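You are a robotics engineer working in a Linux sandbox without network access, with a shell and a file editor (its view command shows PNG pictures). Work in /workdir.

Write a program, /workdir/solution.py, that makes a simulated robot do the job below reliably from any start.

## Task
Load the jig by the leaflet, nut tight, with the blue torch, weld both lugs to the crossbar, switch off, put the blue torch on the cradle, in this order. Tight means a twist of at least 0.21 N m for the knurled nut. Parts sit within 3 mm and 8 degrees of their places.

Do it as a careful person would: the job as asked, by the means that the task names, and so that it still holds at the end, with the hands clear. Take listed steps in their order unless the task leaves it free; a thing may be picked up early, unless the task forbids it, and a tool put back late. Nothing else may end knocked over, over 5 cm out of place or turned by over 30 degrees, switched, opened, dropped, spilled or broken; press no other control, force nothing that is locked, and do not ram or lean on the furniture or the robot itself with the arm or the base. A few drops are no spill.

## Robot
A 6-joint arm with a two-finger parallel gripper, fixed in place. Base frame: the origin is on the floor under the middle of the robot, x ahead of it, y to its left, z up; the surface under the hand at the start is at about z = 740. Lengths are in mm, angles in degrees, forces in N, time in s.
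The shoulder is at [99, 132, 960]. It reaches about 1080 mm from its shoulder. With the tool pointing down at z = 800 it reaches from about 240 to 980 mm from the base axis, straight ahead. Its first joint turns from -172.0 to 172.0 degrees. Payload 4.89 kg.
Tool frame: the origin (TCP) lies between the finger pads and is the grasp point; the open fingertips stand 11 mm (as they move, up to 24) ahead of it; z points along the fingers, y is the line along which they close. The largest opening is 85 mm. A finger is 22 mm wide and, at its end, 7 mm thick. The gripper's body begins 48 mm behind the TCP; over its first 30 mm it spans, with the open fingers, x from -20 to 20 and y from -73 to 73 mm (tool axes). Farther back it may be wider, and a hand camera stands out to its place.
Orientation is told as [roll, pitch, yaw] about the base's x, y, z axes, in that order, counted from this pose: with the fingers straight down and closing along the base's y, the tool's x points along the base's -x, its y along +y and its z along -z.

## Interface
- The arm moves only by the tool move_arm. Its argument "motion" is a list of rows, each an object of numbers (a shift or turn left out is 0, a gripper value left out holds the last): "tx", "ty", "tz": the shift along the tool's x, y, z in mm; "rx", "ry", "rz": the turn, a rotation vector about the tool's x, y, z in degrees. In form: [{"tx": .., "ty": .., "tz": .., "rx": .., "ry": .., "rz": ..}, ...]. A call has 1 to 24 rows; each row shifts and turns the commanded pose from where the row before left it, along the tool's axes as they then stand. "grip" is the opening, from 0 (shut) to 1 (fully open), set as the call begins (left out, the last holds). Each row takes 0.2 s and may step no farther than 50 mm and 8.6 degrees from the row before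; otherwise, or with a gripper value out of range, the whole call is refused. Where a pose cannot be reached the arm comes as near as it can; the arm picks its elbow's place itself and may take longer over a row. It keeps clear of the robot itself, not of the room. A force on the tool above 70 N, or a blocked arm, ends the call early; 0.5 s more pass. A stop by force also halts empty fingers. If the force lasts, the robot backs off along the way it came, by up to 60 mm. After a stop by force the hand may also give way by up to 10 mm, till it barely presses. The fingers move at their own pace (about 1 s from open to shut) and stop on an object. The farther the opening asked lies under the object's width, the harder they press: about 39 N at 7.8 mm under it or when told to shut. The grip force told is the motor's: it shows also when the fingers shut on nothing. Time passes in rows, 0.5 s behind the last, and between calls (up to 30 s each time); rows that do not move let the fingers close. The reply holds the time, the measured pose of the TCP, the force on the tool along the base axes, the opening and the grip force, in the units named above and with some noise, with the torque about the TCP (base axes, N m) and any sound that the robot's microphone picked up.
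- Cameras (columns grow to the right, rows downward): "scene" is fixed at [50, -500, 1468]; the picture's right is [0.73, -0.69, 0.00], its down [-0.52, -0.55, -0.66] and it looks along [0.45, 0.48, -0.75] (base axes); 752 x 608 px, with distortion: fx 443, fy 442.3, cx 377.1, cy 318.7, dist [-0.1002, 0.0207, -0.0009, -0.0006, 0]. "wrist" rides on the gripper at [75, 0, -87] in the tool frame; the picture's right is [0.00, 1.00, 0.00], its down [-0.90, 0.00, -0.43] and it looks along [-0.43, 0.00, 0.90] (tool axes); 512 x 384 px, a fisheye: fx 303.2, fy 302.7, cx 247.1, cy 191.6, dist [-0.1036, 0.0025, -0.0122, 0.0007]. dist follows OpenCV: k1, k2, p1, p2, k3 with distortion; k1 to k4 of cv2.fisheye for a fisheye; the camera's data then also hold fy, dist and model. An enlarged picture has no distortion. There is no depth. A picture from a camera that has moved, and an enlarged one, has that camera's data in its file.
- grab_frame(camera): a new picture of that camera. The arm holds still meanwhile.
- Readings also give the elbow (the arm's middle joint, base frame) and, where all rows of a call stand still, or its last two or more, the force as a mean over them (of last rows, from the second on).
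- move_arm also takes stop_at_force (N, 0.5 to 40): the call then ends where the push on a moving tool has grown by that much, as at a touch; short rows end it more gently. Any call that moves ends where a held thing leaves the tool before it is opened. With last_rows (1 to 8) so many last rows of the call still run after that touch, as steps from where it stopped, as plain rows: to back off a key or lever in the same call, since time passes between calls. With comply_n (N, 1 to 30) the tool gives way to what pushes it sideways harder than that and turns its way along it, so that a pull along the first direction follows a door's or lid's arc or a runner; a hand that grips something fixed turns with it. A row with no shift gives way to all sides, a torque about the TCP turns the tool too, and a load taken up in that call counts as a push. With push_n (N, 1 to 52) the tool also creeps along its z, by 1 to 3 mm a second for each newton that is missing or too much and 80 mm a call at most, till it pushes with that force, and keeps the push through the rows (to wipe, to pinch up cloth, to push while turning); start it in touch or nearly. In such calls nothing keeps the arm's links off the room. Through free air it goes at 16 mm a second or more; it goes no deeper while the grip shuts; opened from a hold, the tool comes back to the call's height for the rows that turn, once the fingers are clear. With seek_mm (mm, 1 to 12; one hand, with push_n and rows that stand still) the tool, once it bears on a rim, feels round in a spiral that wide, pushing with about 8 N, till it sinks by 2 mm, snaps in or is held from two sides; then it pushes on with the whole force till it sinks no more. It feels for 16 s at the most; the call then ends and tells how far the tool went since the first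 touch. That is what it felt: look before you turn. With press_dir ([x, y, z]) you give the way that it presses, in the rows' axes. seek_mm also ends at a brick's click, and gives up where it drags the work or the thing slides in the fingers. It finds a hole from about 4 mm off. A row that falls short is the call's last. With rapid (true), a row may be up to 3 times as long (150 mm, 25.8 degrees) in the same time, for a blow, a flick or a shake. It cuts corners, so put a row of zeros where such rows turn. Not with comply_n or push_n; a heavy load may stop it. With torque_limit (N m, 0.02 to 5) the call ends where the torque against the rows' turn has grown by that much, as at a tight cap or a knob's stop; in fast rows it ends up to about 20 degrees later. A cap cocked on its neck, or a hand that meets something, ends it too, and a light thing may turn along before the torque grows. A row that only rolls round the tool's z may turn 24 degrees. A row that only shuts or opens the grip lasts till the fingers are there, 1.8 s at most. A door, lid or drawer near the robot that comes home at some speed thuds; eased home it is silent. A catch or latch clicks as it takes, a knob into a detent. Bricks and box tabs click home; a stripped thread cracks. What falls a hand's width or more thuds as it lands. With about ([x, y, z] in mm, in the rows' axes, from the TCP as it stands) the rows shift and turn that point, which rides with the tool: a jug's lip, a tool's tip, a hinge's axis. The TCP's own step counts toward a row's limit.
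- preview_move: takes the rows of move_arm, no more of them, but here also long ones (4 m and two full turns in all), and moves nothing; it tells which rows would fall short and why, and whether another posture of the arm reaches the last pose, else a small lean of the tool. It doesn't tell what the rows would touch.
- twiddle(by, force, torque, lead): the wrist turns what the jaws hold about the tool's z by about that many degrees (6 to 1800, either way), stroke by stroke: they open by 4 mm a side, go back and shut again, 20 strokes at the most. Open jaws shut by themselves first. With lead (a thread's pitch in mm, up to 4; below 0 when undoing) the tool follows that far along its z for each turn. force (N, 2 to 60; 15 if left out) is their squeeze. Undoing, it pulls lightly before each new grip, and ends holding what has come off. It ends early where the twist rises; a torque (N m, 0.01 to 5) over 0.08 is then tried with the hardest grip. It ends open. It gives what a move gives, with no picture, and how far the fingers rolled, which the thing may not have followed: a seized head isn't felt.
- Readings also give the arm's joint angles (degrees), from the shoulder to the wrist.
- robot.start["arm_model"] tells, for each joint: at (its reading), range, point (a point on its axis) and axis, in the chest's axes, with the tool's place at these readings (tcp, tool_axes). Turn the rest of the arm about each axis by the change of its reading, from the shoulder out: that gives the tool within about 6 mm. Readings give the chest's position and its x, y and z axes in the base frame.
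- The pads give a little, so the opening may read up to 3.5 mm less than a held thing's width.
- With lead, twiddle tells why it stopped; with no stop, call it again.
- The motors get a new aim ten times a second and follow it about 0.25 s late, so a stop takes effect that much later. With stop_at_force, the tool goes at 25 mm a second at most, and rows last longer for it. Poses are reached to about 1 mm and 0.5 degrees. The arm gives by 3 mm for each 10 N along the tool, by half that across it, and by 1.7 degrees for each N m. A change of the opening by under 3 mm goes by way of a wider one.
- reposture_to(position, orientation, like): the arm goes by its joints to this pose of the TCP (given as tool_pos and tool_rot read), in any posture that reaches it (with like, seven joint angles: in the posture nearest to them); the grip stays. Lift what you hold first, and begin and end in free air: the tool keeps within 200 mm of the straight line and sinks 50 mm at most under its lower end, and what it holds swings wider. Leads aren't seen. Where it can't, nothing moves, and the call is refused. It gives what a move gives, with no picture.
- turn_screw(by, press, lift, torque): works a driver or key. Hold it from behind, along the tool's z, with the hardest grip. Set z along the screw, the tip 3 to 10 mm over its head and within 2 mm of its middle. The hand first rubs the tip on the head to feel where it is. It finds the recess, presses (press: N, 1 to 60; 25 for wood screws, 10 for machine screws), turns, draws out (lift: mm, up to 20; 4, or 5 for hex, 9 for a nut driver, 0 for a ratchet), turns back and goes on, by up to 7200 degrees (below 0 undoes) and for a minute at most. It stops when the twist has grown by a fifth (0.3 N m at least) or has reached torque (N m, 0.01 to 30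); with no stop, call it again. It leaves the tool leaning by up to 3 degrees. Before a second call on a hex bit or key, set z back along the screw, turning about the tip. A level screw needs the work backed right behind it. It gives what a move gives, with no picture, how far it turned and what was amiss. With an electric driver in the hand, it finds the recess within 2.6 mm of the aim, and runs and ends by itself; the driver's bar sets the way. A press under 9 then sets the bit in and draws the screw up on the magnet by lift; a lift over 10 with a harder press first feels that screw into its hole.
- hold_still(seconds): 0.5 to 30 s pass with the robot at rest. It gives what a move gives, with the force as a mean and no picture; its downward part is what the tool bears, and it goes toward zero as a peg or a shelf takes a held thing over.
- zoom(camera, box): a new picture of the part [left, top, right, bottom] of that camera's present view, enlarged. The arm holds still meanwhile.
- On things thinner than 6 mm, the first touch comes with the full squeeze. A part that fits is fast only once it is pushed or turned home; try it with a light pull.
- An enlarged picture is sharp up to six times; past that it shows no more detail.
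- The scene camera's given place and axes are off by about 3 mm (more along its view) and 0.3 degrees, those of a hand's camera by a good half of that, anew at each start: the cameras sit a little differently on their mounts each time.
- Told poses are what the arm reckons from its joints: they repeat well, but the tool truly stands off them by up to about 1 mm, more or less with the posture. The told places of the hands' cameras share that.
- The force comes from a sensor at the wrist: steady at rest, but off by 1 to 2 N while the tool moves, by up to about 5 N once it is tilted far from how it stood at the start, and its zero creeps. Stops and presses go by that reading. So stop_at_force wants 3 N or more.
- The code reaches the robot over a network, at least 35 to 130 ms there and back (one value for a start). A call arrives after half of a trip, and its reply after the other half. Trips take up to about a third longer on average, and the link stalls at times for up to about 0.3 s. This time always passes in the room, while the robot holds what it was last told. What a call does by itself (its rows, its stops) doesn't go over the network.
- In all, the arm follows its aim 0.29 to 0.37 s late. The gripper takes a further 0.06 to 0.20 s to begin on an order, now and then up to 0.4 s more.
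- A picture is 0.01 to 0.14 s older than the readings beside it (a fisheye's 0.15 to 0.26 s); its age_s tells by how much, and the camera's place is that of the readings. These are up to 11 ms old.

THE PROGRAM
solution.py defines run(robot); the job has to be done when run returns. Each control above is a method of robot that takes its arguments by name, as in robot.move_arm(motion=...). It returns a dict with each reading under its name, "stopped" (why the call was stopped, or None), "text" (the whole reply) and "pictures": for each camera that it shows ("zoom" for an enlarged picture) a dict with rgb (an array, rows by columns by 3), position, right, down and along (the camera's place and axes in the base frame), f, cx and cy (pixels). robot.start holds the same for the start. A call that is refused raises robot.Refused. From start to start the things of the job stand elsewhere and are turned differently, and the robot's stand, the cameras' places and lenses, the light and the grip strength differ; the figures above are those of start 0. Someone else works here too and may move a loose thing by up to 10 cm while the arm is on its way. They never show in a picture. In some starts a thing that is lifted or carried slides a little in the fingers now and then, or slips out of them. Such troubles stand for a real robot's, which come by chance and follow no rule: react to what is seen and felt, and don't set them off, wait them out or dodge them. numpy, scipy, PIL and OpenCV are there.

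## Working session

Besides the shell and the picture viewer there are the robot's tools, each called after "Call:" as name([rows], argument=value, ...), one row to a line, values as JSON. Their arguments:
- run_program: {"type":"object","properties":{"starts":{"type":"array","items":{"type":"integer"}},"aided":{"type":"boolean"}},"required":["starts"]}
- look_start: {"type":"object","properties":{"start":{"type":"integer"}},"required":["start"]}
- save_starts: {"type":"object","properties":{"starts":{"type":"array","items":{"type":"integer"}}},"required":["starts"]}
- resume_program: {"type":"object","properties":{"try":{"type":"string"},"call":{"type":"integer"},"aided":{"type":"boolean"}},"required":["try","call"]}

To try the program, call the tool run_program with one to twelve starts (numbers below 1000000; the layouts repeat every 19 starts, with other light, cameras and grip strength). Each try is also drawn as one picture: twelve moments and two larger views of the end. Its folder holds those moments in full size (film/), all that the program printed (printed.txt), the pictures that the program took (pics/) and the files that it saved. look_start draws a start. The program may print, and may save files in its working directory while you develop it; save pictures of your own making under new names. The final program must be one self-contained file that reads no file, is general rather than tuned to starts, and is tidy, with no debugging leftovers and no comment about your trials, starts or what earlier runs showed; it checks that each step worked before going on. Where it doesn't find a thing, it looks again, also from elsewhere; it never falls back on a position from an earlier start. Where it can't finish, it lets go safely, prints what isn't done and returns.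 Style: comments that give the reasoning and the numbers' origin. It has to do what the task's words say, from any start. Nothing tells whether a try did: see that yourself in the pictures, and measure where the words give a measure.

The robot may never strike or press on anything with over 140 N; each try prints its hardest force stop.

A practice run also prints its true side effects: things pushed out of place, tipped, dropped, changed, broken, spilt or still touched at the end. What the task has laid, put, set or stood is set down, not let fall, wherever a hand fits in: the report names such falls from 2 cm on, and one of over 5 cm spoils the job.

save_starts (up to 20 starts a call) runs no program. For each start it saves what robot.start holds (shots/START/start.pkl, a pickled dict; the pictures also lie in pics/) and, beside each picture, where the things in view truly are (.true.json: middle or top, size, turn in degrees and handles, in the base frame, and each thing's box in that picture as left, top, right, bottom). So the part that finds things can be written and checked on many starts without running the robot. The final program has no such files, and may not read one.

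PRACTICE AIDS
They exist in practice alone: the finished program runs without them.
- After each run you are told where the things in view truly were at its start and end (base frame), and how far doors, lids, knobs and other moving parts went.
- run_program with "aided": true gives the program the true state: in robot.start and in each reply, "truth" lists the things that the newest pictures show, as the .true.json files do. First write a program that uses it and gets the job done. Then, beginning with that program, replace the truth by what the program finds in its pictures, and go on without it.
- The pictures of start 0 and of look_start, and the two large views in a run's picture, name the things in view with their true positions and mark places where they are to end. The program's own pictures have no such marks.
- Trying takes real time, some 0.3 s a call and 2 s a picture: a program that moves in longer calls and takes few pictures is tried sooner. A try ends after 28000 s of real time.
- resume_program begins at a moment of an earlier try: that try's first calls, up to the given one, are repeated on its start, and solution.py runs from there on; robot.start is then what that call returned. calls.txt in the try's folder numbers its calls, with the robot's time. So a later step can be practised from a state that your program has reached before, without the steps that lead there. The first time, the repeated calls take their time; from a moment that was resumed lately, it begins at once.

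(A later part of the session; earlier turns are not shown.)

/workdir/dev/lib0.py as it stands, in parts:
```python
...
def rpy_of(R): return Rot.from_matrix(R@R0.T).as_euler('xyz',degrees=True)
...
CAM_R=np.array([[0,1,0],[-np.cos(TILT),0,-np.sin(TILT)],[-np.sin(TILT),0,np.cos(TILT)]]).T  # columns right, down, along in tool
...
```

```bash
cd /workdir; cut -c1-330 runs/004_start4/printed.txt | grep -v -E ' (down|open|over) t' | head -70
```

```text
2.9 [499.8, -330.0, 930.3] [-0.1, -0.3, -45.1] [ 446.  -276.8 1017.3] [ 0.3073 -0.3074 -0.9006] dict_keys(['stopped', 'text', 'taken', 'pictures'])
4.0 [499.8, -329.9, 930.3] [-0.1, -0.2, -45.1] [ 446.  -276.8 1017.3] [ 0.3072 -0.3073 -0.9006] dict_keys(['stopped', 'text', 'taken', 'pictures'])
5.1 [499.8, -330.0, 930.3] [-0.1, -0.2, -45.1] [ 446.  -276.8 1017.3] [ 0.3072 -0.3073 -0.9006] dict_keys(['stopped', 'text', 'taken', 'pictures'])
pin1 shut t 14.0 [517.2, -363.2, 825.8] [-0.1, -0.1, -44.7] F [0.6, -0.2, 0.4] T [-0.01, 0.09, 0.0] op 11.6 19.7 STOP: None ['mean force: [0.44, 0.0, 0.53]']
pin1 up t 18.1 [517.0, -363.8, 930.2] [0.0, 0.0, -45.2] F [0.0, 0.1, -0.7] T [-0.03, 0.01, -0.02] op 11.6 19.6 STOP: None ['mean force: [0.08, -0.32, -0.7]']
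pin1 in 0.0 t 24.7 [484.1, -314.8, 812.0] [0.0, -0.1, -45.2] F [-0.2, 0.5, 4.9] T [0.04, 0.07, 0.02] op 11.6 19.8 STOP: None []
pin2 shut t 38.6 [814.9, -331.3, 809.5] [0.0, 0.0, -45.1] F [-0.1, -0.1, 0.3] T [-0.05, 0.03, 0.02] op 12.0 19.7 STOP: None ['mean force: [-0.03, -0.12, 0.28]']
pin2 up t 42.8 [815.1, -331.5, 929.4] [0.0, 0.0, -45.1] F [0.2, -0.2, -0.9] T [0.01, 0.03, -0.03] op 12.0 19.5 STOP: None ['mean force: [0.21, -0.32, -1.05]']
pin2 in -0.5 t 50.4 [604.5, -435.0, 811.5] [0.0, 0.1, -45.1] F [1.8, 0.7, 3.1] T [0.06, 0.04, 0.03] op 12.0 19.8 STOP: None []
bush1 shut t 66.3 [821.9, -141.0, 800.7] [-0.2, 0.3, -45.1] F [0.9, -0.3, 0.7] T [0.05, 0.08, 0.0] op 18.8 20.2 STOP: None ['mean force: [0.53, -0.08, 0.51]']
bush1 up t 70.5 [822.0, -141.1, 929.5] [0.1, 0.0, -45.1] F [0.3, -0.3, -0.9] T [0.03, 0.05, -0.01] op 18.8 19.8 STOP: None ['mean force: [0.29, -0.49, -1.16]']
bush1 in 1.8 t 81.3 [484.2, -315.2, 810.8] [0.1, -0.1, -44.6] F [0.4, -0.1, 0.3] T [0.02, 0.04, 0.01] op 18.8 20.3 STOP: stopped in row 24: the force on the tool changed by as much as was asked; the commanded pose now lies on the row's line, as far along as the tool got ["stopped in row 24: the force on the tool changed by as mu
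bush2 shut t 95.1 [865.2, -217.0, 800.9] [0.0, 0.0, -44.8] F [-0.2, -0.5, 0.1] T [0.04, -0.04, 0.02] op 18.8 19.1 STOP: None ['mean force: [0.08, -0.39, -0.17]']
bush2 up t 99.3 [865.3, -216.9, 930.3] [0.0, 0.0, -45.2] F [0.1, 0.3, -1.4] T [-0.07, -0.01, -0.01] op 18.8 19.9 STOP: None ['mean force: [0.24, 0.26, -1.01]']
bush2 in 15.4 t 108.9 [605.2, -434.8, 824.4] [-0.1, -0.2, -44.8] F [0.2, 0.1, 0.1] T [0.0, -0.01, -0.01] op 18.8 19.6 STOP: stopped in row 20: the force on the tool changed by as much as was asked; the commanded pose now lies on the row's line, as far along as the tool got ["stopped in row 20: the force on the tool changed by as
bush2 seek 11.5 t 126.2 [605.1, -431.6, 820.5] [-0.7, 0.0, -46.2] F [-3.6, -3.4, 5.8] T [-0.18, 0.28, -0.02] op 18.4 20.0 STOP: None ['mean force: [0.48, -0.28, 6.84]', 'the tool went since the first touch: [0.1, 3.3, -3.7]']
bush2 push 10.5 t 129.8 [605.3, -434.2, 819.5] [0.5, -0.2, -46.2] F [-0.9, -2.0, 9.3] T [-0.01, 0.12, -0.01] op 18.4 19.4 STOP: None ['mean force: [-1.05, -2.61, 8.89]']
bar shut t 143.5 [655.1, -282.7, 775.2] [-0.1, 0.2, -39.7] F [0.0, -0.3, -0.3] T [0.01, -0.07, 0.0] op 40.0 19.7 STOP: None ['mean force: [0.63, -0.22, -0.25]']
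bar up t 147.8 [655.3, -282.9, 929.6] [0.0, -0.1, -39.7] F [0.2, -0.2, -5.8] T [0.11, 0.15, -0.02] op 40.0 20.0 STOP: None ['mean force: [0.41, -0.38, -5.54]']
bar in 1.1 t 157.2 [524.2, -355.3, 797.1] [0.0, -0.2, -45.0] F [0.3, 0.0, -2.5] T [0.14, 0.23, 0.04] op 40.0 20.2 STOP: stopped in row 24: the force on the tool changed by as much as was asked; the commanded pose now lies on the row's line, as far along as the tool got ["stopped in row 24: the force on the tool changed by as muc
sp1 shut t 170.7 [469.0, -549.1, 767.4] [0.5, 0.0, -45.0] F [0.6, -0.4, 0.5] T [0.06, 0.07, -0.01] op 0.0 15.8 STOP: None ['mean force: [0.86, -0.22, 0.37]']
sp1 up t 175.3 [468.9, -549.1, 930.4] [0.0, 0.1, -45.0] F [0.9, 0.2, -0.6] T [-0.04, 0.13, -0.01] op 0.0 16.1 STOP: None ['mean force: [0.81, 0.04, -0.75]']
sp1 in 28.0 t 182.6 [546.3, -437.6, 811.0] [0.2, 0.4, -135.1] F [0.9, -0.5, 0.5] T [0.07, 0.12, 0.01] op 0.0 16.2 STOP: stopped in row 7: the force on the tool changed by as much as was asked; the commanded pose now lies on the row's line, as far along as the tool got ["stopped in row 7: the force on the tool changed by as much 
sp1 seek 27.9 t 199.8 [547.5, -440.9, 810.9] [0.2, 0.2, -135.1] F [2.1, 1.7, 8.7] T [0.11, 0.1, -0.01] op 0.0 16.0 STOP: None ['mean force: [1.66, 1.51, 7.66]', 'the tool went since the first touch: [1.1, -3.3, 0.0]']
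sp1 push 27.9 t 203.5 [547.7, -441.0, 810.9] [-0.3, -0.1, -135.1] F [-0.1, -0.7, 11.3] T [0.02, 0.15, 0.0] op 0.0 15.8 STOP: None ['mean force: [0.49, 0.38, 10.03]']
sp2 shut t 218.9 [235.7, -503.4, 765.8] [0.1, 0.0, -45.1] F [0.4, 0.1, -0.7] T [0.02, 0.08, 0.01] op 27.2 19.4 STOP: None ['mean force: [0.57, -0.08, -0.42]']
sp2 up t 223.4 [236.6, -502.7, 929.8] [-0.4, 0.2, -44.6] F [0.7, 0.0, -1.9] T [0.0, 0.11, -0.03] op 27.2 20.4 STOP: None ['mean force: [0.44, -0.18, -1.61]']
sp2 in -1.1 t 233.6 [482.0, -373.7, 781.9] [-0.1, 0.2, -134.6] F [0.7, -0.1, -0.1] T [0.01, 0.05, -0.01] op 27.2 19.9 STOP: stopped in row 20: the force on the tool changed by as much as was asked; the commanded pose now lies on the row's line, as far along as the tool got ["stopped in row 20: the force on the tool changed by as
lug1 shut t 250.6 [309.1, -532.8, 898.1] [-3.8, -0.1, 104.9] F [0.6, -0.1, -0.7] T [0.01, 0.08, 0.0] op 0.0 16.3 STOP: None ['mean force: [0.65, 0.03, -0.66]']
lug1 up t 253.3 [306.0, -533.7, 897.8] [-4.3, 0.1, 104.4] F [0.3, -0.1, -0.7] T [0.01, 0.03, -0.01] op 0.0 15.9 STOP: None ['mean force: [0.5, -0.34, -0.88]']
lug1 in 93.9 t 263.5 [309.6, -519.6, 888.9] [-5.8, -0.1, 104.4] F [0.7, -0.4, -0.5] T [0.06, 0.09, 0.0] op 0.0 16.4 STOP: None ['out of reach, approached as far as the arm can: row 3 (row 3: joint 6 at its end (1 is at the shoulder); short by 3.0 mm and 1.0 degrees)']
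lug1 seek 22.2 t 276.2 [314.8, -517.3, 817.2] [-6.3, 0.0, 104.9] F [0.5, -0.4, -0.1] T [0.05, 0.07, 0.01] op 0.0 16.4 STOP: None ['mean force: [0.46, -0.31, -0.23]', 'out of reach, approached as far as the arm can: row 5 (row 5: joint 6 at its end (1 is at the shoulder); short by 0.0 mm and 0.0 degrees)']
lug1 push 8.2 t 277.6 [315.5, -516.8, 803.2] [-6.3, 0.0, 104.9] F [0.0, 0.0, -0.3] T [-0.01, -0.01, 0.0] op 0.0 16.0 STOP: None ['mean force: [0.33, -0.24, -0.41]', 'out of reach, approached as far as the arm can: row 4 (row 4: joint 6 at its end (1 is at the shoulder); short by 0.0 mm and 0.0 degrees)']
lug2 shut t 291.9 [273.2, -554.9, 801.1] [-8.9, -1.0, 99.1] F [0.3, -0.1, -0.6] T [0.03, 0.06, 0.0] op 0.0 14.4 STOP: None ['mean force: [0.31, 0.06, -0.4]']
lug2 up t 294.6 [270.1, -556.8, 801.8] [-8.9, -1.0, 98.6] F [0.5, -0.3, -0.6] T [0.06, 0.08, -0.01] op 0.0 15.0 STOP: None ['mean force: [0.5, -0.35, -0.48]']
lug2 in 8.1 t 306.3 [267.2, -522.4, 803.1] [-10.9, -1.0, 97.5] F [0.0, -0.4, -0.6] T [0.06, -0.03, 0.01] op 0.0 14.1 STOP: None ['out of reach, approached as far as the arm can: row 10 (row 10: joint 6 at its end (1 is at the shoulder); short by 3.0 mm and 1.0 degrees)']
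lug2 seek -18.7 t 325.4 [271.2, -518.7, 776.3] [-10.8, -0.6, 98.6] F [0.3, -0.7, 6.6] T [-0.17, -0.03, -0.03] op 0.0 14.5 STOP: None ['mean force: [-0.35, -0.4, 6.48]', 'out of reach, approached as far as the arm can: row 5 (row 5: joint 6 at its end (1 is at the shoulder); short by 0.0 mm and 0.0 degrees)', 'the tool went since
lug2 push -18.8 t 329.0 [271.4, -518.5, 776.2] [-10.7, -0.3, 98.1] F [-2.5, 0.6, 9.4] T [-0.07, 0.09, -0.01] op 0.0 14.7 STOP: None ['mean force: [-1.01, 0.41, 9.7]']
strap shut t 343.9 [282.9, -494.4, 781.5] [-12.4, -0.9, 98.7] F [-0.1, -0.2, -0.7] T [0.04, -0.04, 0.0] op 0.0 15.9 STOP: None ['mean force: [-0.09, -0.13, -0.51]']
strap up t 351.0 [290.7, -475.5, 784.1] [-13.5, -1.2, 99.2] F [0.3, 0.1, -0.3] T [-0.01, 0.04, 0.0] op 0.0 15.3 STOP: None ['mean force: [0.06, -0.06, -0.31]']
strap in -30.5 t 362.8 [294.7, -454.8, 791.5] [-14.9, -1.4, 99.3] F [0.4, 0.4, -0.5] T [-0.03, 0.04, -0.02] op 0.0 16.7 STOP: None ['out of reach, approached as far as the arm can: row 3 (row 3: joint 6 at its end (1 is at the shoulder); short by 3.0 mm and 1.0 degrees)']
nut shut t 379.4 [286.9, -421.7, 791.7] [-17.5, -2.4, 97.5] F [0.1, 0.6, -0.1] T [-0.06, 0.01, -0.02] op 0.0 15.0 STOP: None ['mean force: [0.21, 0.43, -0.13]']
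nut up t 390.3 [273.7, -384.7, 792.0] [-18.5, -3.2, 95.2] F [0.1, 0.1, 0.0] T [0.02, -0.01, -0.02] op 0.0 15.9 STOP: None ['mean force: [0.18, -0.1, -0.13]']
nut on t 442.3 [207.4, -287.4, 811.6] [-27.7, -12.3, 72.8] F [-0.1, 0.7, 0.1] T [-0.07, -0.02, -0.06] op 0.0 15.3 STOP: None []
twiddle t 444.5 [207.4, -287.4, 811.6] [-27.7, -12.3, 72.8] F [-0.1, 0.7, -0.1] T [-0.07, -0.03, -0.06] op 0.0 15.3 STOP: the jaws are shut, and hold nothing ['mean force: [-0.28, 0.8, 0.04]', 'fingers rolled: 0.0', 'strokes: 0', 'stopped: the jaws are shut, and hold nothing']
twiddle t 446.6 [207.4, -287.4, 811.6] [-27.7, -12.3, 72.8] F [-0.5, 1.0, 0.1] T [-0.1, -0.06, -0.07] op 0.0 15.4 STOP: the jaws are shut, and hold nothing ['mean force: [-0.32, 0.74, 0.05]', 'fingers rolled: 0.0', 'strokes: 0', 'stopped: the jaws are shut, and hold nothing']
twiddle t 448.8 [207.4, -287.4, 811.6] [-27.7, -12.3, 72.8] F [-0.5, 0.9, 0.0] T [-0.09, -0.07, -0.08] op 0.0 15.4 STOP: the jaws are shut, and hold nothing ['mean force: [-0.37, 0.72, 0.01]', 'fingers rolled: 0.0', 'strokes: 0', 'stopped: the jaws are shut, and hold nothing']
end [ 509. -411.  951.] [198.7, -208.5, 821.9] [-27.4, -5.8, 93.7] [-117.2, -23.6, 0.0, 159.3, 116.1, 69.6, 147.0]
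```

```bash
cd /workdir/dev; python3 - <<'E'
from lib0 import *
for s in range(0,19,2):
    d=pickle.load(open(f'../shots/{s}/start.pkl','rb')); pic=d['pictures']['wrist']
    M=np.c_[pic['right'],pic['down'],pic['along']]; R=M@CAM_R.T
    print(s,(pic['position']-R@[75,0,-87.4]-d['tool_pos']).round(2),(rpy_of(R)-d['tool_rot']).round(2),(np.array(d['arm_model']['tcp'])+[0,0,960]-d['tool_pos']).round(2))
S=pickle.load(open('/workdir/runs/004_start4/shots.pkl','rb'))
for s in S[:20:2]:
    pic=s['pic'];M=np.c_[pic['right'],pic['down'],pic['along']]; R=M@CAM_R.T
    print(s['tag'],s['p'],(pic['position']-R@[75,0,-87.4]-s['p']).round(2),(rpy_of(R)-s['rot']).round(2))
ims=[s['pic']['rgb'] for s in S if s['tag'] in ('pin1 before','pin1 hand','pin1 over','bush1 before','bush1 hand','bush2 over','bar hand','bar over','sp2 hand')]
cv2.imwrite('/tmp/a.png',cv2.resize(np.vstack([np.hstack(ims[i:i+3]) for i in (0,3,6)]),None,fx=.8,fy=.8,interpolation=cv2.INTER_AREA)[...,::-1])
E
```

```text
0 [-0.21  0.17  0.09] [0.   0.01 0.05] [ 0.  -0.2  0. ]
2 [0.19 0.29 0.1 ] [-0.04  0.    0.02] [ 0.  -0.2 -0.1]
4 [-0.64 -0.34 -0.03] [0.03 0.03 0.1 ] [-0.2 -0.2  0. ]
6 [-0.33  0.47 -0.1 ] [-0.03  0.08  0.09] [-0.1  0.  -0.2]
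8 [0.28 0.09 0.18] [-0.01  0.04  0.08] [0.  0.1 0.1]
10 [0.01 0.49 0.13] [-0.07  0.06  0.  ] [-0.2  0.   0.1]
12 [ 0.25 -0.01  0.04] [0.01 0.07 0.06] [-0.1  0.   0. ]
14 [-0.51  0.28 -0.09] [0.09 0.07 0.01] [-0.1 -0.4  0. ]
16 [-0.24 -0.73  0.17] [-0.03  0.02 -0.07] [ 0.  -0.3  0. ]
18 [ 0.57 -0.22  0.3 ] [-0.03  0.08 -0.05] [0.  0.1 0.1]
pin1 before [517.2, -363.1, 890.4] [-0.47  0.05  0.22] [ 0.11 -0.01  0.08]
pin1 over [483.9, -315.2, 832.1] [-0.6  -0.11 -0.04] [0.03 0.03 0.08]
pin2 hand [814.9, -331.7, 929.3] [-0.28  0.16  0.1 ] [0.08 0.   0.  ]
bush1 before [822.6, -140.7, 865.1] [-0.48 -0.49  0.37] [0.02 0.03 0.01]
bush1 over [483.6, -314.6, 871.2] [-0.69  0.05  0.32] [0.   0.01 0.07]
bush2 hand [865.3, -216.9, 930.0] [-0.73 -0.07  0.52] [0.06 0.06 0.02]
bar before [655.6, -282.7, 839.9] [-0.5   0.11  0.55] [0.06 0.07 0.03]
bar over [524.1, -355.3, 857.8] [-0.53  0.14  0.22] [0.07 0.09 0.01]
sp1 hand [468.9, -549.0, 930.7] [-0.44 -0.4  -0.04] [0.09 0.09 0.03]
sp2 before [236.0, -503.1, 832.1] [-0.75 -0.19  0.28] [0.04 0.01 0.07]
```

View /tmp/a.png

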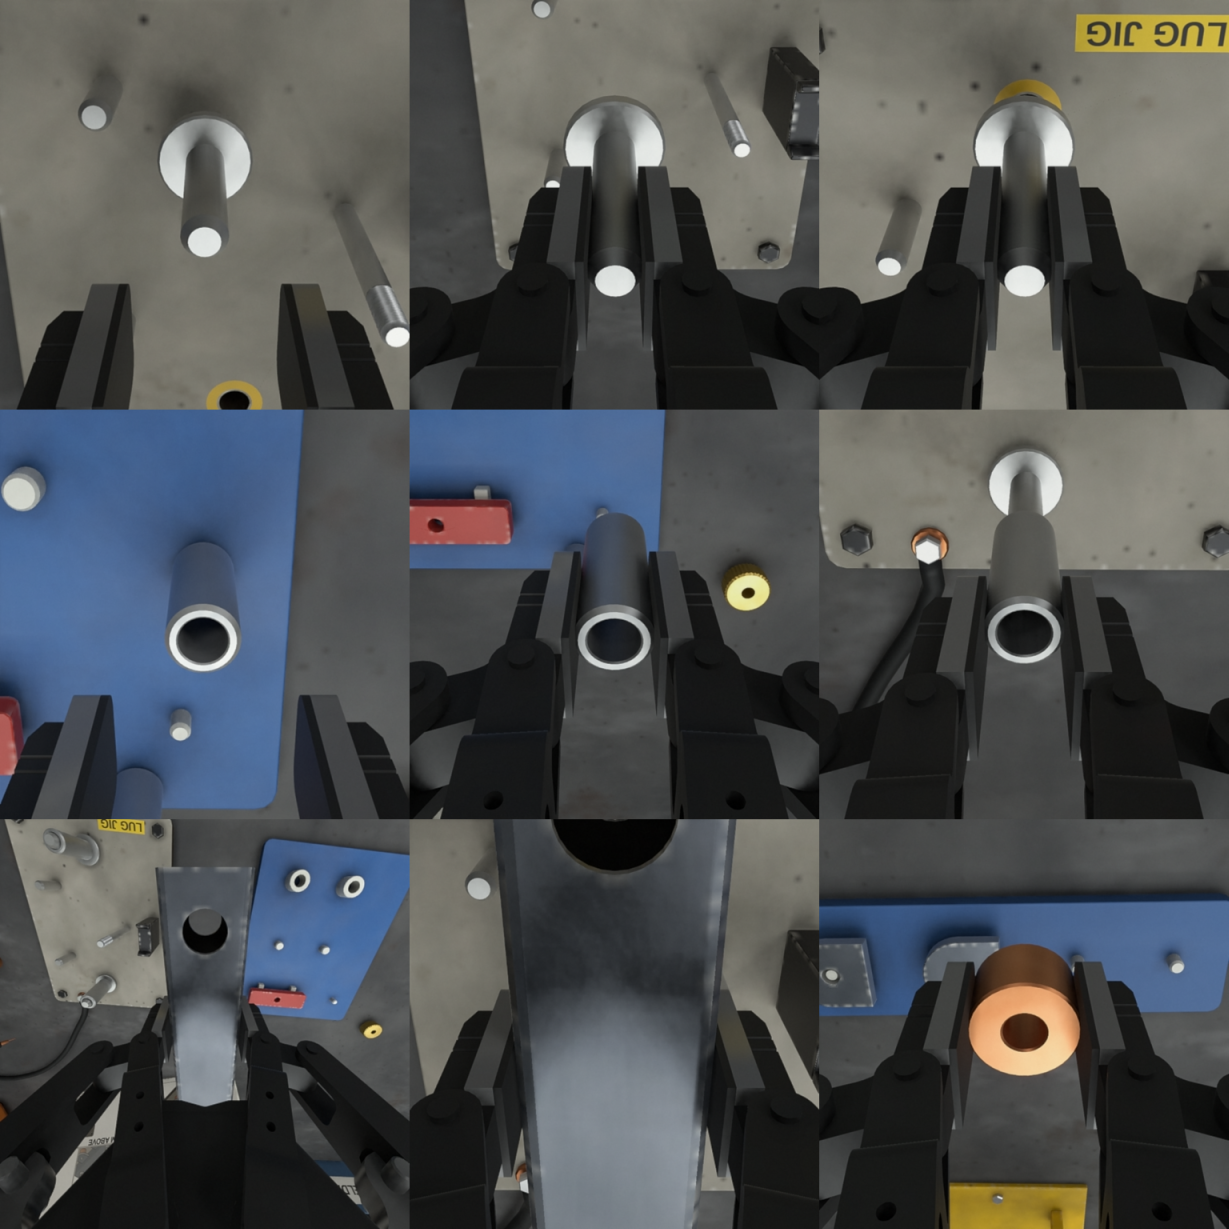

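```bash
cd /workdir; awk '$2>228 && $2<245' runs/004_start4/calls.txt | tr '\n' ';'; cat > dev/lib1.py <<'E'
import numpy as np, cv2, pickle, math
from scipy.spatial.transform import Rotation as Rot
Z=np.array([0,0,1.])
R0=np.diag([-1.,1,-1])
def rot_of(rpy): return Rot.from_euler('xyz',rpy,degrees=True).as_matrix()@R0
def rpy_of(R): return Rot.from_matrix(R@R0.T).as_euler('xyz',degrees=True)
def down(yaw): return rot_of([0,0,yaw])
def pose(yaw,pitch=0.,roll=0.): return down(yaw)@Rot.from_euler('yx',[pitch,roll],degrees=True).as_matrix()
def rv2R(v): return cv2.Rodrigues(np.asarray(v,float))[0]
def R2rv(R): return Rot.from_matrix(R).as_rotvec()
CAM_P=np.array([75.,0,-87.4]); TILT=np.radians(25.55)
CAM_R=np.array([[0,1,0],[-np.cos(TILT),0,-np.sin(TILT)],[-np.sin(TILT),0,np.cos(TILT)]]).T
MODEL={'at': [-16.61, -0.5, 0.0, 100.6, 100.1, 90.0, -16.59], 'range': [[-170.0, 170.0], [-95.0, 112.0], [0.0, 0.0], [2.0, 164.0], [-66.0, 273.0], [-170.0, 170.0], [-175.0, 175.0]], 'point': [[60.0, 0.0, 0.0], [99.5, 132.2, 0.0], [99.5, 132.2, 0.0], [58.5, 7.8, 425.0], [428.3, -102.6, 356.2], [464.6, 19.1, 356.2], [560.4, -9.5, 256.2]], 'axis': [[0.0, 0.0, 1.0], [0.2859, 0.9583, 0.0], [0.0, 0.0, 0.0], [0.2859, 0.9583, 0.0], [-0.2859, -0.9583, 0.0], [-0.9583, 0.2859, 0.0], [0.0, 0.0, -1.0]], 'tcp': [560.4, -9.5, 114.2], 'tool_axes': [[-1.0, 0.0003, 0.0], [0.0003, 1.0, 0.0], [0.0, 0.0, -1.0]]}
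class Arm:
    def __init__(s,robot):
        s.r=robot; s.last=robot.start; m=robot.start.get('arm_model',MODEL); s.m={k:np.array(v,float) for k,v in m.items()}
        s.lens=robot.start['pictures'].get('wrist') or dict(f=303.2,fy=302.7,cx=247.1,cy=191.6,dist=[-0.1036,0.0025,-0.0122,0.0007])
    @property
    def p(s): return np.array(s.last['tool_pos'],float)
    @property
    def R(s): return rot_of(s.last['tool_rot'])
    def fk(s,q):
        R=np.eye(3);t=np.array([0,0,960.]);P=[];A=[]
        for a,c,d in zip(s.m['axis'],s.m['point'],np.radians(q-s.m['at'])):
            P.append(R@c+t);A.append(R@a); R=R@rv2R(a*d); t=P[-1]-R@c
        return R@s.m['tcp']+t,R@s.m['tool_axes'].T,np.array(P),np.array(A)
    def ik(s,p,R):
        q=np.array([np.degrees(np.arctan2(p[1],p[0]-60))-12,25,0,85,110,90,0.])
        Rt=s.fk(q)[1]; x=Rt.T@R; q[6]=np.degrees(np.arctan2(x[1,0]-x[0,1],x[0,0]+x[1,1]))
        for i in range(40):
            pt,Rt,P,A=s.fk(q); e=np.r_[p-pt,300*R2rv(R@Rt.T)]
            if np.linalg.norm(e)<.2: q[6]=(q[6]+180)%360-180; return q
            Jm=np.vstack([np.cross(A,pt-P).T,300*A.T]); d=np.degrees(np.linalg.solve(Jm.T@Jm+100*np.eye(7),Jm.T@e))
            q=q+d*min(1,25/np.abs(d).max()); q[3]=max(q[3],5)
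        return None
    def follow(s,poses,still=0,**kw):
        pc,Rc=s.p,s.R; rows=[]
        for p,R in poses:
            rows.append(dict(zip(('tx','ty','tz','rx','ry','rz'),map(float,np.r_[Rc.T@(p-pc),np.degrees(R2rv(Rc.T@R))])))); pc,Rc=p,R
        rows+=[dict(tx=0.)]*still
        for i in range(0,len(rows),24):
            s.last=s.r.move_arm(motion=rows[i:i+24],**kw)
            if s.last['stopped']: break
        return s.last
    def line(s,p0,R0,p1,R1,step):
        rv=R2rv(R0.T@R1); ang=np.degrees(np.linalg.norm(rv)); q0=q1=None
        if ang>30: q0,q1=s.ik(p0,R0),s.ik(p1,R1)
        if q0 is not None and q1 is not None:
            Rs=[s.fk(q0+(q1-q0)*t)[1] for t in np.linspace(0,1,13)]
            ang=12*max(np.degrees(np.linalg.norm(R2rv(a.T@b))) for a,b in zip(Rs,Rs[1:]))
            at=lambda t:s.fk(q0+(q1-q0)*t)[1]
        else: at=lambda t:R0@rv2R(rv*t)
        n=max(1,math.ceil(np.linalg.norm(p1-p0)/step),math.ceil(ang/8))
        return [(p0+(p1-p0)*k/n,at(k/n) if k<n else R1) for k in range(1,n+1)]
    def go(s,*legs,step=45,**kw):
        pc,Rc=s.p,s.R; poses=[]
        for leg in legs:
            p=np.array(leg[0],float); R=Rc if leg[1] is None else leg[1]
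            poses+=s.line(pc,Rc,p,R,leg[2] if len(leg)>2 else step); pc,Rc=p,R
        return s.follow(poses,**kw)
def mv(a,p,R=None,**kw): return a.go((p,R),**kw)
def fine(a,p,R,**kw):
    mv(a,p,R,**kw); return mv(a,p,R)
def show(tag,r):
    print(tag,'t',r['t'],r['tool_pos'],r['tool_rot'],'F',r['contact_force'],'T',r['wrist_torque'],'op',r['opening'],r['grasp_force'],'STOP:' ,(r['stopped'] or '')[:70],[l[:120] for l in r['text'].split('\n') if l.split(':')[0] not in ('t','tool_pos','tool_rot','contact_force','wrist_torque','opening','grasp_force','joint angles','elbow','chest position','chest axes',"joints allow a turn about the tool's z of",'mean force') and not l.startswith('stopped in row')])
def grip(a,mm):
    a.last=a.r.move_arm(motion=[dict(tx=0)],grip=mm/85.); return a.last
def fish(cam,q):
    q=np.atleast_2d(q); r=np.hypot(q[:,0],q[:,1])+1e-9; th=np.arctan2(r,q[:,2]); k=cam['dist']
    d=th*(1+k[0]*th**2+k[1]*th**4+k[2]*th**6+k[3]*th**8)
    return np.c_[cam['f']*d*q[:,0]/r+cam['cx'],cam['fy']*d*q[:,1]/r+cam['cy']]
SHOTS=[]
def snap(a,P,half,tag=''):
    cam=a.lens
    C=a.p+a.R@CAM_P; M=a.R@CAM_R; q=M.T@(np.array(P,float)-C)
    uv=fish(cam,q)[0]; h=cam['f']*half/np.linalg.norm(q)
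    box=[max(0,uv[0]-h),max(0,uv[1]-h),min(512,uv[0]+h),min(384,uv[1]+h)]
    z=a.r.zoom(camera='wrist',box=[int(round(b)) for b in box])
    SHOTS.append(dict(tag=tag,pic=z['pictures']['zoom'],p=a.last['tool_pos'],rot=a.last['tool_rot'],truth=z.get('truth'),op=a.last['opening']))
    pickle.dump(SHOTS,open('shots.pkl','wb'))
    return z
def view(a,P,yaw,pitch,dist,half,tag='',off=10):
    R=pose(yaw,pitch); M=R@CAM_R
    d=M@np.array([0,-np.sin(np.radians(off)),np.cos(np.radians(off))])
    p=np.array(P,float)-d*dist-R@CAM_P
    mv(a,p,R,still=2)
    return snap(a,P,half,tag)
E
cat dev/lib1.py > solution.py; cat >> solution.py <<'E'
O=np.array([544.4,-374.75,756.]); JY=-44.85; JR=Rot.from_euler('z',JY,degrees=True).as_matrix()
def J(u,v,z): return O+JR@[u,v,z]
def up(p,z=900): return np.array([p[0],p[1],z])
def pick(a,tag,p,yaw,w,inh=20,half=45):
    p=np.array(p,float); R=down(yaw)
    a.go((up(a.p),None),(up(p),R),(p+Z*40,R),grip=(w+16)/85.)
    mv(a,p+Z*40,R); snap(a,p-Z*15,50,tag+' before')
    show(tag+' down',mv(a,p,R,step=5,stop_at_force=6))
    show(tag+' shut',grip(a,0))
    a.go((p+Z*20,R,7),(up(p),R,30),still=2); show(tag+' up',a.last)
    snap(a,a.p-Z*inh,half,tag+' hand')
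def place(a,tag,p,yaw,w,h):
    R=down(yaw)
    a.go((up(p),R,35),(p+Z*h,R,25)); mv(a,p+Z*h,R); show(tag+' over',a.last); snap(a,a.p-Z*30,45,tag+' over')
    r=mv(a,p-Z*2,R,step=max(2,(h+3)/24+.01),stop_at_force=8); show(tag+' in %.1f'%(r['tool_pos'][2]-p[2]),r)
    if r['tool_pos'][2]-p[2]>2:
        a.last=r=a.r.move_arm(motion=[dict(tx=0)]*15,push_n=10,comply_n=2); show(tag+' push %.1f'%(r['tool_pos'][2]-p[2]),r)
    show(tag+' open',grip(a,w+10))
    a.go((a.p+Z*25,R,8),(up(p),R))
def run(robot):
    a=Arm(robot)
    pick(a,'sp1',[525,-545,767],-45,28); place(a,'sp1',J(45,-43.3,27),JY-90,28,36)
    d=np.array([np.cos(np.radians(46)),np.sin(np.radians(46)),0])
    pick(a,'lug1',np.array([266.8,-587.6,778])+d*6,46-180,44); place(a,'lug1',J(45,-37.3,39),JY-90,44,32)
    pick(a,'lug2',np.array([211.5,-645.6,778])+d*6,46-180,44); place(a,'lug2',J(-45,-37.3,39),JY-90,44,32)
    pick(a,'strap',[787,-251,780],45,24); place(a,'strap',J(0,38,67),JY+90,24,36)
    pick(a,'nut',[960,-157,767],-10,30)
    p=J(0,38,76+27); R=down(JY)
    mv(a,up(p),R,step=30); fine(a,p+Z*6,R); snap(a,a.p-Z*30,45,'nut over')
    show('nut on',mv(a,p-Z*8,R,step=1,stop_at_force=4))
    for i in range(5):
        a.last=r=robot.twiddle(by=1800,force=15,torque=0.3,lead=1.25); show('twiddle',r)
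        snap(a,a.p-Z*25,45,'nut tw')
        if 'torque' in (r['stopped'] or '') or 'twist' in (r['stopped'] or ''): break
    grip(a,50); mv(a,a.p+Z*100,R)
    view(a,J(0,0,40),JY+90,-20,260,110,'end')
E
```

```text
139 228.7 s move_arm;140 228.7 s zoom;141 233.6 s move_arm;142 234.8 s move_arm;143 236.3 s move_arm;144 237.6 s move_arm;145 238.4 s move_arm;146 242.4 s move_arm;147 243.3 s move_arm;148 244.1 s move_arm;149 244.2 s zoom;
```

Call:
resume_program(try="004_start4", call=144)

```text
start 4: the program ran to its end; ended at 539 s after 76 calls; force stops 0; side effects: none; picture: runs/005_start4/film.png
truly, at the start (base frame, mm): crossbar middle [677.0, -301.0, 760.0], turned -130.0 degrees; locating pin middle [815.0, -332.0, 777.0], turned -43.0 degrees; pivot bush middle [865.0, -217.0, 777.0], turned 137.0 degrees; copper spacer middle [236.0, -503.0, 750.0], turned -91.0 degrees; lug plate middle [267.0, -588.0, 763.0], turned -134.0 degrees; locating pin middle [517.0, -364.0, 793.0], turned -148.0 degrees; pivot bush middle [822.0, -141.0, 777.0], turned 171.0 degrees; copper spacer middle [469.0, -549.0, 750.0], turned -144.0 degrees; lug plate middle [212.0, -646.0, 763.0], turned -134.0 degrees; clamp strap middle [787.0, -251.0, 764.0], turned -135.0 degrees; knurled nut middle [960.0, -157.0, 748.0], turned 164.0 degrees; blue torch middle [479.0, -738.0, 807.0], turned -135.0 degrees; cradle top [460.0, -756.0, 819.0], turned -135.0 degrees; blue lug board middle [283.0, -571.0, 752.0], turned -134.0 degrees
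truly, at the end (base frame, mm): crossbar middle [544.0, -375.0, 782.0], turned -135.0 degrees; locating pin middle [605.0, -434.0, 779.0], turned -30.0 degrees; pivot bush middle [605.0, -434.0, 787.0], turned 150.0 degrees; lug plate middle [545.0, -437.0, 780.0], turned -135.0 degrees; locating pin middle [485.0, -315.0, 779.0], turned -149.0 degrees; pivot bush middle [484.0, -315.0, 787.0], turned 172.0 degrees; lug plate middle [482.0, -374.0, 780.0], turned -135.0 degrees; clamp strap middle [571.0, -348.0, 807.0], turned -135.0 degrees; knurled nut middle [571.0, -348.0, 820.0], turned -52.0 degrees; blue torch middle [479.0, -738.0, 807.0], turned -135.0 degrees; cradle top [460.0, -756.0, 819.0], turned -135.0 degrees; red torch button middle [492.0, -724.0, 856.0], slid to -0.0 (shut 0.0, open 4.0); blue lug board middle [283.0, -571.0, 752.0], turned -134.0 degrees; blue pin board middle [756.0, -169.0, 754.0], turned -135.0 degrees; leaflet middle [879.0, -637.0, 873.0], turned -117.0 degrees
truly, parts that move: red torch button slides from 0 (shut) to 4 (open) mm: -0 at the start, -0 to -0 on the way, -0 at the end
F [0.0, -0.5, -0.5] T [0.08, 0.02, -0.01] op 44.0 19.4 STOP:  []
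lug2 up t 297.3 [215.4, -641.3, 899.6] [0.0, 0.1, -134.2] F [0.4, -0.4, -1.8] T [0.06, 0.07, -0.01] op 44.0 19.9 STOP:  []
lug2 over t 301.7 [485.6, -369.7, 826.9] [0.1, -0.2, -135.1] F [0.4, 0.0, -1.5] T [0.01, 0.06, -0.01] op 44.0 19.5 STOP:  []
lug2 in -0.3 t 305.8 [485.8, -369.8, 794.7] [-0.2, 0.1, -135.1] F [0.1, 0.0, 2.3] T [-0.02, 0.01, 0.02] op 44.0 19.4 STOP:  []
lug2 open t 306.9 [485.5, -370.0, 792.9] [-0.2, 0.1, -135.1] F [0.5, -0.4, -0.4] T [0.06, 0.08, 0.0] op 54.4 0.0 STOP:  []
strap down t 318.6 [787.4, -250.7, 780.4] [0.2, 0.0, 44.7] F [-0.2, 0.1, -0.3] T [0.0, -0.04, 0.0] op 40.4 0.1 STOP:  []
strap shut t 319.9 [787.3, -250.7, 780.6] [0.2, 0.0, 44.7] F [-0.1, 0.0, -0.2] T [0.03, -0.02, 0.0] op 24.0 19.3 STOP:  []
strap up t 322.3 [786.4, -251.2, 900.2] [-0.5, 0.0, 45.2] F [0.1, -0.1, -2.4] T [0.02, 0.04, -0.01] op 24.0 19.6 STOP:  []
strap over t 325.7 [570.6, -347.4, 859.6] [-0.1, 0.2, 45.2] F [0.1, -0.2, -1.8] T [0.03, 0.0, 0.0] op 24.0 20.3 STOP:  []
strap in 0.7 t 330.5 [571.3, -347.8, 823.7] [0.0, 0.2, 45.3] F [-0.2, 0.5, 3.9] T [0.03, 0.16, 0.01] op 24.0 19.4 STOP:  []
strap open t 332.0 [571.3, -347.8, 823.7] [-0.1, 0.2, 45.3] F [0.4, 0.2, -0.3] T [-0.04, 0.06, 0.01] op 33.6 0.1 STOP:  []
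nut down t 340.7 [960.5, -157.0, 766.0] [-0.4, 0.1, -10.2] F [0.1, -0.1, -0.1] T [0.0, 0.03, 0.02] op 45.6 0.0 STOP:  []
nut shut t 342.6 [960.5, -157.0, 766.2] [-0.4, 0.1, -10.2] F [0.0, -0.1, -0.1] T [0.01, 0.01, 0.01] op 30.0 20.2 STOP:  []
nut up t 344.6 [956.6, -156.2, 889.9] [0.2, -0.3, -10.2] F [0.2, -0.4, -1.0] T [0.06, 0.04, 0.01] op 30.0 19.7 STOP:  ['out of reach, approached as far as the arm can: row 7 (row 7: joint 3 at its end (1 is at the shoulder); short by 10.0 m']
nut on t 353.9 [571.5, -348.2, 850.5] [0.0, 0.4, -45.1] F [-0.1, -0.1, -0.2] T [0.01, 0.01, 0.0] op 30.0 19.8 STOP:  []
twiddle t 419.6 [571.5, -347.8, 848.2] [0.1, 0.2, 164.8] F [-0.1, 0.2, -0.1] T [-0.03, -0.02, -0.01] op 44.8 0.1 STOP:  ['fingers rolled: 1050.0', 'strokes: 7']
twiddle t 482.0 [571.3, -347.2, 845.9] [0.7, -0.4, 164.9] F [0.0, -0.1, -0.3] T [0.0, 0.03, -0.01] op 44.8 0.1 STOP:  ['fingers rolled: 900.0', 'strokes: 6']
twiddle t 531.1 [571.9, -347.7, 845.3] [-0.1, -0.7, -159.6] F [0.1, 0.0, -0.5] T [-0.02, 0.05, 0.01] op 44.4 0.2 STOP: the twist at the wrist rose to the torque asked for ['fingers rolled: 500.0', 'strokes: 5', 'stopped: the twist at the wrist rose to the torque asked for']
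```

```bash
cd /workdir; grep -E ' in |shut' runs/005_start4/printed.txt | head -6| cut -c1-200; tail -12 runs/005_start4/calls.txt | tr '\n' ';'; cd dev;  python3 - <<'E'
from lib0 import *
S=pickle.load(open('/workdir/runs/005_start4/shots.pkl','rb'))
print([s['tag'] for s in S])
ims=[s['pic']['rgb'] for s in S if s['tag'] in ('lug1 hand','lug1 over','strap hand','strap over','nut over','nut tw','end')]
cv2.imwrite('/tmp/a.png',cv2.resize(np.vstack([np.hstack(ims[i:i+3]) for i in (0,3,6)]),None,fx=.8,fy=.8,interpolation=cv2.INTER_AREA)[...,::-1])
E
```

```text
sp1 shut t 246.1 [524.5, -545.3, 766.3] [0.0, -0.3, -45.2] F [0.9, -0.1, -0.3] T [0.05, 0.11, -0.01] op 27.6 19.9 STOP:  []
sp1 in -0.4 t 258.0 [545.6, -437.0, 782.6] [-0.1, -0.3, -135.2] F [0.0, 0.3, 1.8] T [0.0, 0.02, 0.01] op 27.2 19.7 STOP:  []
lug1 shut t 270.5 [271.3, -583.4, 777.6] [-0.3, 0.0, -133.8] F [0.5, -0.5, 0.0] T [0.06, 0.07, 0.01] op 44.0 19.8 STOP:  []
lug1 in 25.1 t 279.2 [550.1, -433.1, 820.1] [-0.2, 0.0, -134.9] F [0.6, -0.3, -0.9] T [0.03, 0.07, 0.01] op 44.0 20.1 STOP: stopped in row 7: the force on the tool changed by as much as was aske []
lug2 shut t 294.9 [216.5, -641.8, 777.5] [0.0, 0.0, -134.2] F [0.0, -0.5, -0.5] T [0.08, 0.02, -0.01] op 44.0 19.4 STOP:  []
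lug2 in -0.3 t 305.8 [485.8, -369.8, 794.7] [-0.2, 0.1, -135.1] F [0.1, 0.0, 2.3] T [-0.02, 0.01, 0.02] op 44.0 19.4 STOP:  []
209 350.2 s zoom;210 353.9 s move_arm;211 419.6 s twiddle;212 419.6 s zoom;213 482.0 s twiddle;214 482.1 s zoom;215 531.1 s twiddle;216 531.1 s zoom;217 532.2 s move_arm;218 535.9 s move_arm;219 539.4 s move_arm;220 539.4 s zoom;['sp1 before', 'sp1 hand', 'sp1 over', 'lug1 before', 'lug1 hand', 'lug1 over', 'lug2 before', 'lug2 hand', 'lug2 over', 'strap before', 'strap hand', 'strap over', 'nut before', 'nut hand', 'nut over', 'nut tw', 'nut tw', 'nut tw', 'end']
```

View /tmp/a.png

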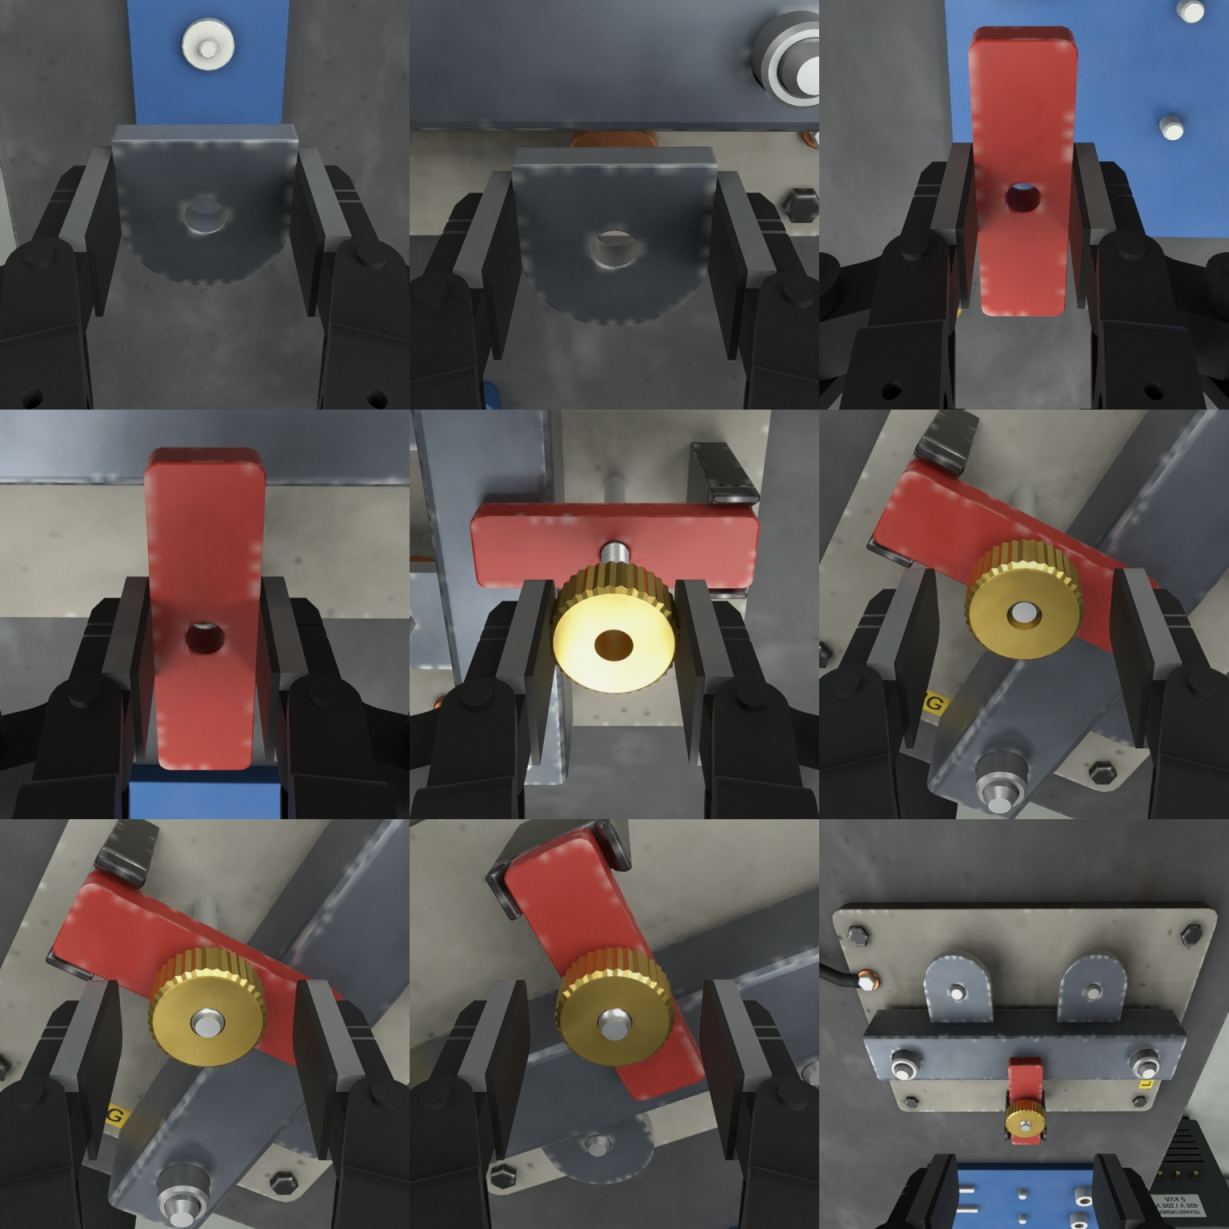

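```bash
cd /workdir; cat dev/lib1.py > solution.py; cat >> solution.py <<'E'
O=np.array([544.4,-374.75,756.]); JY=-44.85; JR=Rot.from_euler('z',JY,degrees=True).as_matrix()
def J(u,v,z): return O+JR@[u,v,z]
def up(p,z=930): return np.array([p[0],p[1],z])
CR=np.array([459.6,-756.6,835.]); D=np.array([1,1,0])/2**.5
def sz(a,box): a.r.zoom(camera='scene',box=box)
def press(a):
    B=CR+D*46; B[2]=884; R=down(-135)
    a.go((up(a.p),None),(up(B),R),(B+Z*8,R,15),grip=0); mv(a,B+Z*8,R)
    show('press',mv(a,B-Z*8,R,step=1,stop_at_force=10))
    show('rel',mv(a,B+Z*20,R,step=10))
def run(robot):
    a=Arm(robot); a.last=robot.hold_still(seconds=.5)
    press(a); robot.grab_frame(camera='scene')
    R=pose(-135,20); G=CR+D*10+Z*10
    a.go((up(G),R),(G+Z*50,R,20),grip=55/85); mv(a,G+Z*50,R); snap(a,CR+D*60,70,'before')
    show('down',mv(a,G,R,step=5,stop_at_force=6)); show('shut',grip(a,0)); snap(a,CR+D*90,70,'gripped')
    tip=CR+D*157.5-Z*78; tip_t=a.R.T@(tip-a.p); print(tip_t)
    a.go((G+Z*25,R,5),(G+Z*70,R,15),still=3); show('lift',a.last); snap(a,a.p+a.R@tip_t*.6,70,'lifted')
    R=pose(JY-90,20); back=JR@[0,-.643,.766]
    def at(P): return P-R@tip_t
    for k,(u0,u1) in enumerate(((67,23),(-23,-67))):
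        s0,s1=J(u0,-20.5,28.5),J(u1,-20.5,28.5)
        a.go((at(s0+back*25+Z*40),R,20),(at(s0+back*25),R,10)); mv(a,at(s0+back*25),R,still=2); show('ready',a.last); snap(a,a.p+a.R@tip_t*.8,50,'ready'); sz(a,[250,250,380,355])
        P=[s0+back*15,s0+back*5]+[s0+(s1-s0)*i/40 for i in range(41)]+[s1+back*8,s1+back*25]
        rows=[dict(zip(('tx','ty','tz'),map(float,R.T@(b-c)))) for c,b in zip([s0+back*25]+P,P)]
        a.last=robot.move_arm(motion=rows[:24]); show('weld a',a.last)
        a.last=robot.move_arm(motion=rows[24:]); show('weld b',a.last)
        snap(a,(s0+s1)/2,50,'welded')
    R=pose(-135,20)
    a.go((a.p+Z*40,None,15),(G+Z*60,R,20),(G+Z*20,R,10)); mv(a,G+Z*20,R); snap(a,a.p+a.R@tip_t*.6,70,'back')
    show('set',mv(a,G-Z*3,R,step=1.5,stop_at_force=8)); grip(a,55); mv(a,G+Z*70,R,step=15)
    press(a); robot.grab_frame(camera='scene')
    mv(a,up(a.p,960),grip=1)
    view(a,J(0,-20,28),JY-90,-15,220,80,'end')
    snap(a,J(45,-20,28),35,'end');snap(a,J(-45,-20,28),35,'end')
E
```

```text
(no output)
```

Call:
resume_program(try="005_start4", call=219)

```text
start 4: the program ran to its end; ended at 535 s after 45 calls; force stops 0; side effects: none; picture: runs/006_start4/film.png
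truly, at the start (base frame, mm): crossbar middle [677.0, -301.0, 760.0], turned -130.0 degrees; locating pin middle [815.0, -332.0, 777.0], turned -43.0 degrees; pivot bush middle [865.0, -217.0, 777.0], turned 137.0 degrees; copper spacer middle [236.0, -503.0, 750.0], turned -91.0 degrees; lug plate middle [267.0, -588.0, 763.0], turned -134.0 degrees; locating pin middle [517.0, -364.0, 793.0], turned -148.0 degrees; pivot bush middle [822.0, -141.0, 777.0], turned 171.0 degrees; copper spacer middle [469.0, -549.0, 750.0], turned -144.0 degrees; lug plate middle [212.0, -646.0, 763.0], turned -134.0 degrees; clamp strap middle [787.0, -251.0, 764.0], turned -135.0 degrees; knurled nut middle [960.0, -157.0, 748.0], turned 164.0 degrees; blue torch middle [479.0, -738.0, 807.0], turned -135.0 degrees; cradle top [460.0, -756.0, 819.0], turned -135.0 degrees; blue lug board middle [283.0, -571.0, 752.0], turned -134.0 degrees
truly, at the end (base frame, mm): crossbar middle [544.0, -375.0, 782.0], turned -135.0 degrees; locating pin middle [605.0, -434.0, 779.0], turned -30.0 degrees; pivot bush middle [605.0, -434.0, 787.0], turned 150.0 degrees; lug plate middle [535.0, -450.0, 777.0], turned -122.0 degrees; locating pin middle [485.0, -315.0, 779.0], turned -149.0 degrees; pivot bush middle [484.0, -315.0, 787.0], turned 172.0 degrees; copper spacer middle [546.0, -437.0, 766.0], turned 125.0 degrees; lug plate middle [481.0, -374.0, 780.0], turned -135.0 degrees; clamp strap middle [572.0, -347.0, 807.0], turned -135.0 degrees; knurled nut middle [571.0, -348.0, 825.0], turned 139.0 degrees; blue torch middle [478.0, -738.0, 807.0], turned -135.0 degrees; cradle top [460.0, -756.0, 819.0], turned -135.0 degrees; blue pin board middle [756.0, -169.0, 754.0],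 turned -135.0 degrees; red torch button middle [492.0, -725.0, 856.0], slid to -0.0 (shut 0.0, open 4.0); blue lug board middle [283.0, -571.0, 752.0], turned -134.0 degrees; leaflet middle [879.0, -637.0, 873.0], turned -117.0 degrees
truly, parts that move: red torch button slides from 0 (shut) to 4 (open) mm: -0 at the start, -0 to 4 on the way, -0 at the end
press t 467.4 [491.4, -724.2, 879.3] [-0.3, -0.2, -134.8] F [-0.2, 0.4, 3.8] T [0.04, 0.02, -0.01] op 0.0 9.9 STOP:  ['heard: click']
rel t 468.7 [492.8, -724.0, 901.5] [0.1, 0.2, -134.8] F [0.0, 0.2, -0.4] T [-0.02, 0.02, -0.02] op 0.0 16.2 STOP:  []
down t 474.2 [466.5, -748.9, 843.9] [0.2, 20.1, -134.6] F [-0.1, 0.4, -0.3] T [-0.04, -0.03, 0.01] op 55.2 0.1 STOP:  []
shut t 476.3 [466.5, -748.8, 844.2] [0.2, 20.1, -134.6] F [0.3, 1.3, 0.7] T [0.13, -0.08, 0.04] op 30.0 19.4 STOP:  []
[108.17129383   1.20104883 132.44550095]
lift t 479.4 [466.5, -749.4, 914.8] [-0.2, 19.9, -135.3] F [-0.1, 0.2, -4.8] T [0.05, -0.11, 0.0] op 30.0 20.1 STOP:  []
ready t 484.1 [461.0, -550.7, 890.9] [-0.1, 20.0, -134.7] F [0.1, 0.0, -4.0] T [0.04, -0.07, 0.04] op 30.0 19.7 STOP:  []
weld a t 489.7 [456.2, -523.5, 871.9] [-0.1, 20.0, -134.7] F [-0.3, 0.3, -3.8] T [-0.01, -0.12, 0.02] op 30.0 19.8 STOP:  []
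weld b t 494.6 [430.2, -519.2, 891.0] [-0.1, 20.1, -134.7] F [-0.2, 0.5, -4.5] T [-0.02, -0.1, -0.01] op 30.0 19.9 STOP:  []
ready t 498.2 [398.2, -487.9, 891.0] [0.3, 19.9, -135.0] F [-0.4, 0.0, -4.6] T [0.05, -0.13, 0.03] op 30.0 19.7 STOP:  []
weld a t 503.8 [392.8, -460.7, 871.7] [0.3, 19.9, -134.9] F [-0.2, 0.0, -4.1] T [0.01, -0.09, 0.01] op 30.0 19.3 STOP:  []
weld b t 508.6 [366.5, -456.9, 891.1] [0.3, 19.9, -134.9] F [0.2, 0.2, -4.6] T [0.0, -0.07, 0.04] op 30.0 20.1 STOP:  []
set t 518.7 [466.4, -750.1, 844.4] [0.2, 20.0, -134.9] F [1.1, -0.3, 1.5] T [0.05, -0.14, -0.04] op 30.0 19.4 STOP:  []
press t 529.4 [491.4, -724.5, 879.4] [0.0, 0.1, -135.0] F [-0.5, 0.7, 5.8] T [0.04, -0.01, 0.0] op 0.0 10.1 STOP:  ['heard: click']
rel t 530.7 [492.5, -724.0, 900.6] [0.0, 0.1, -135.0] F [-0.2, -0.1, -0.6] T [0.01, 0.01, 0.0] op 0.0 15.7 STOP:  []
```

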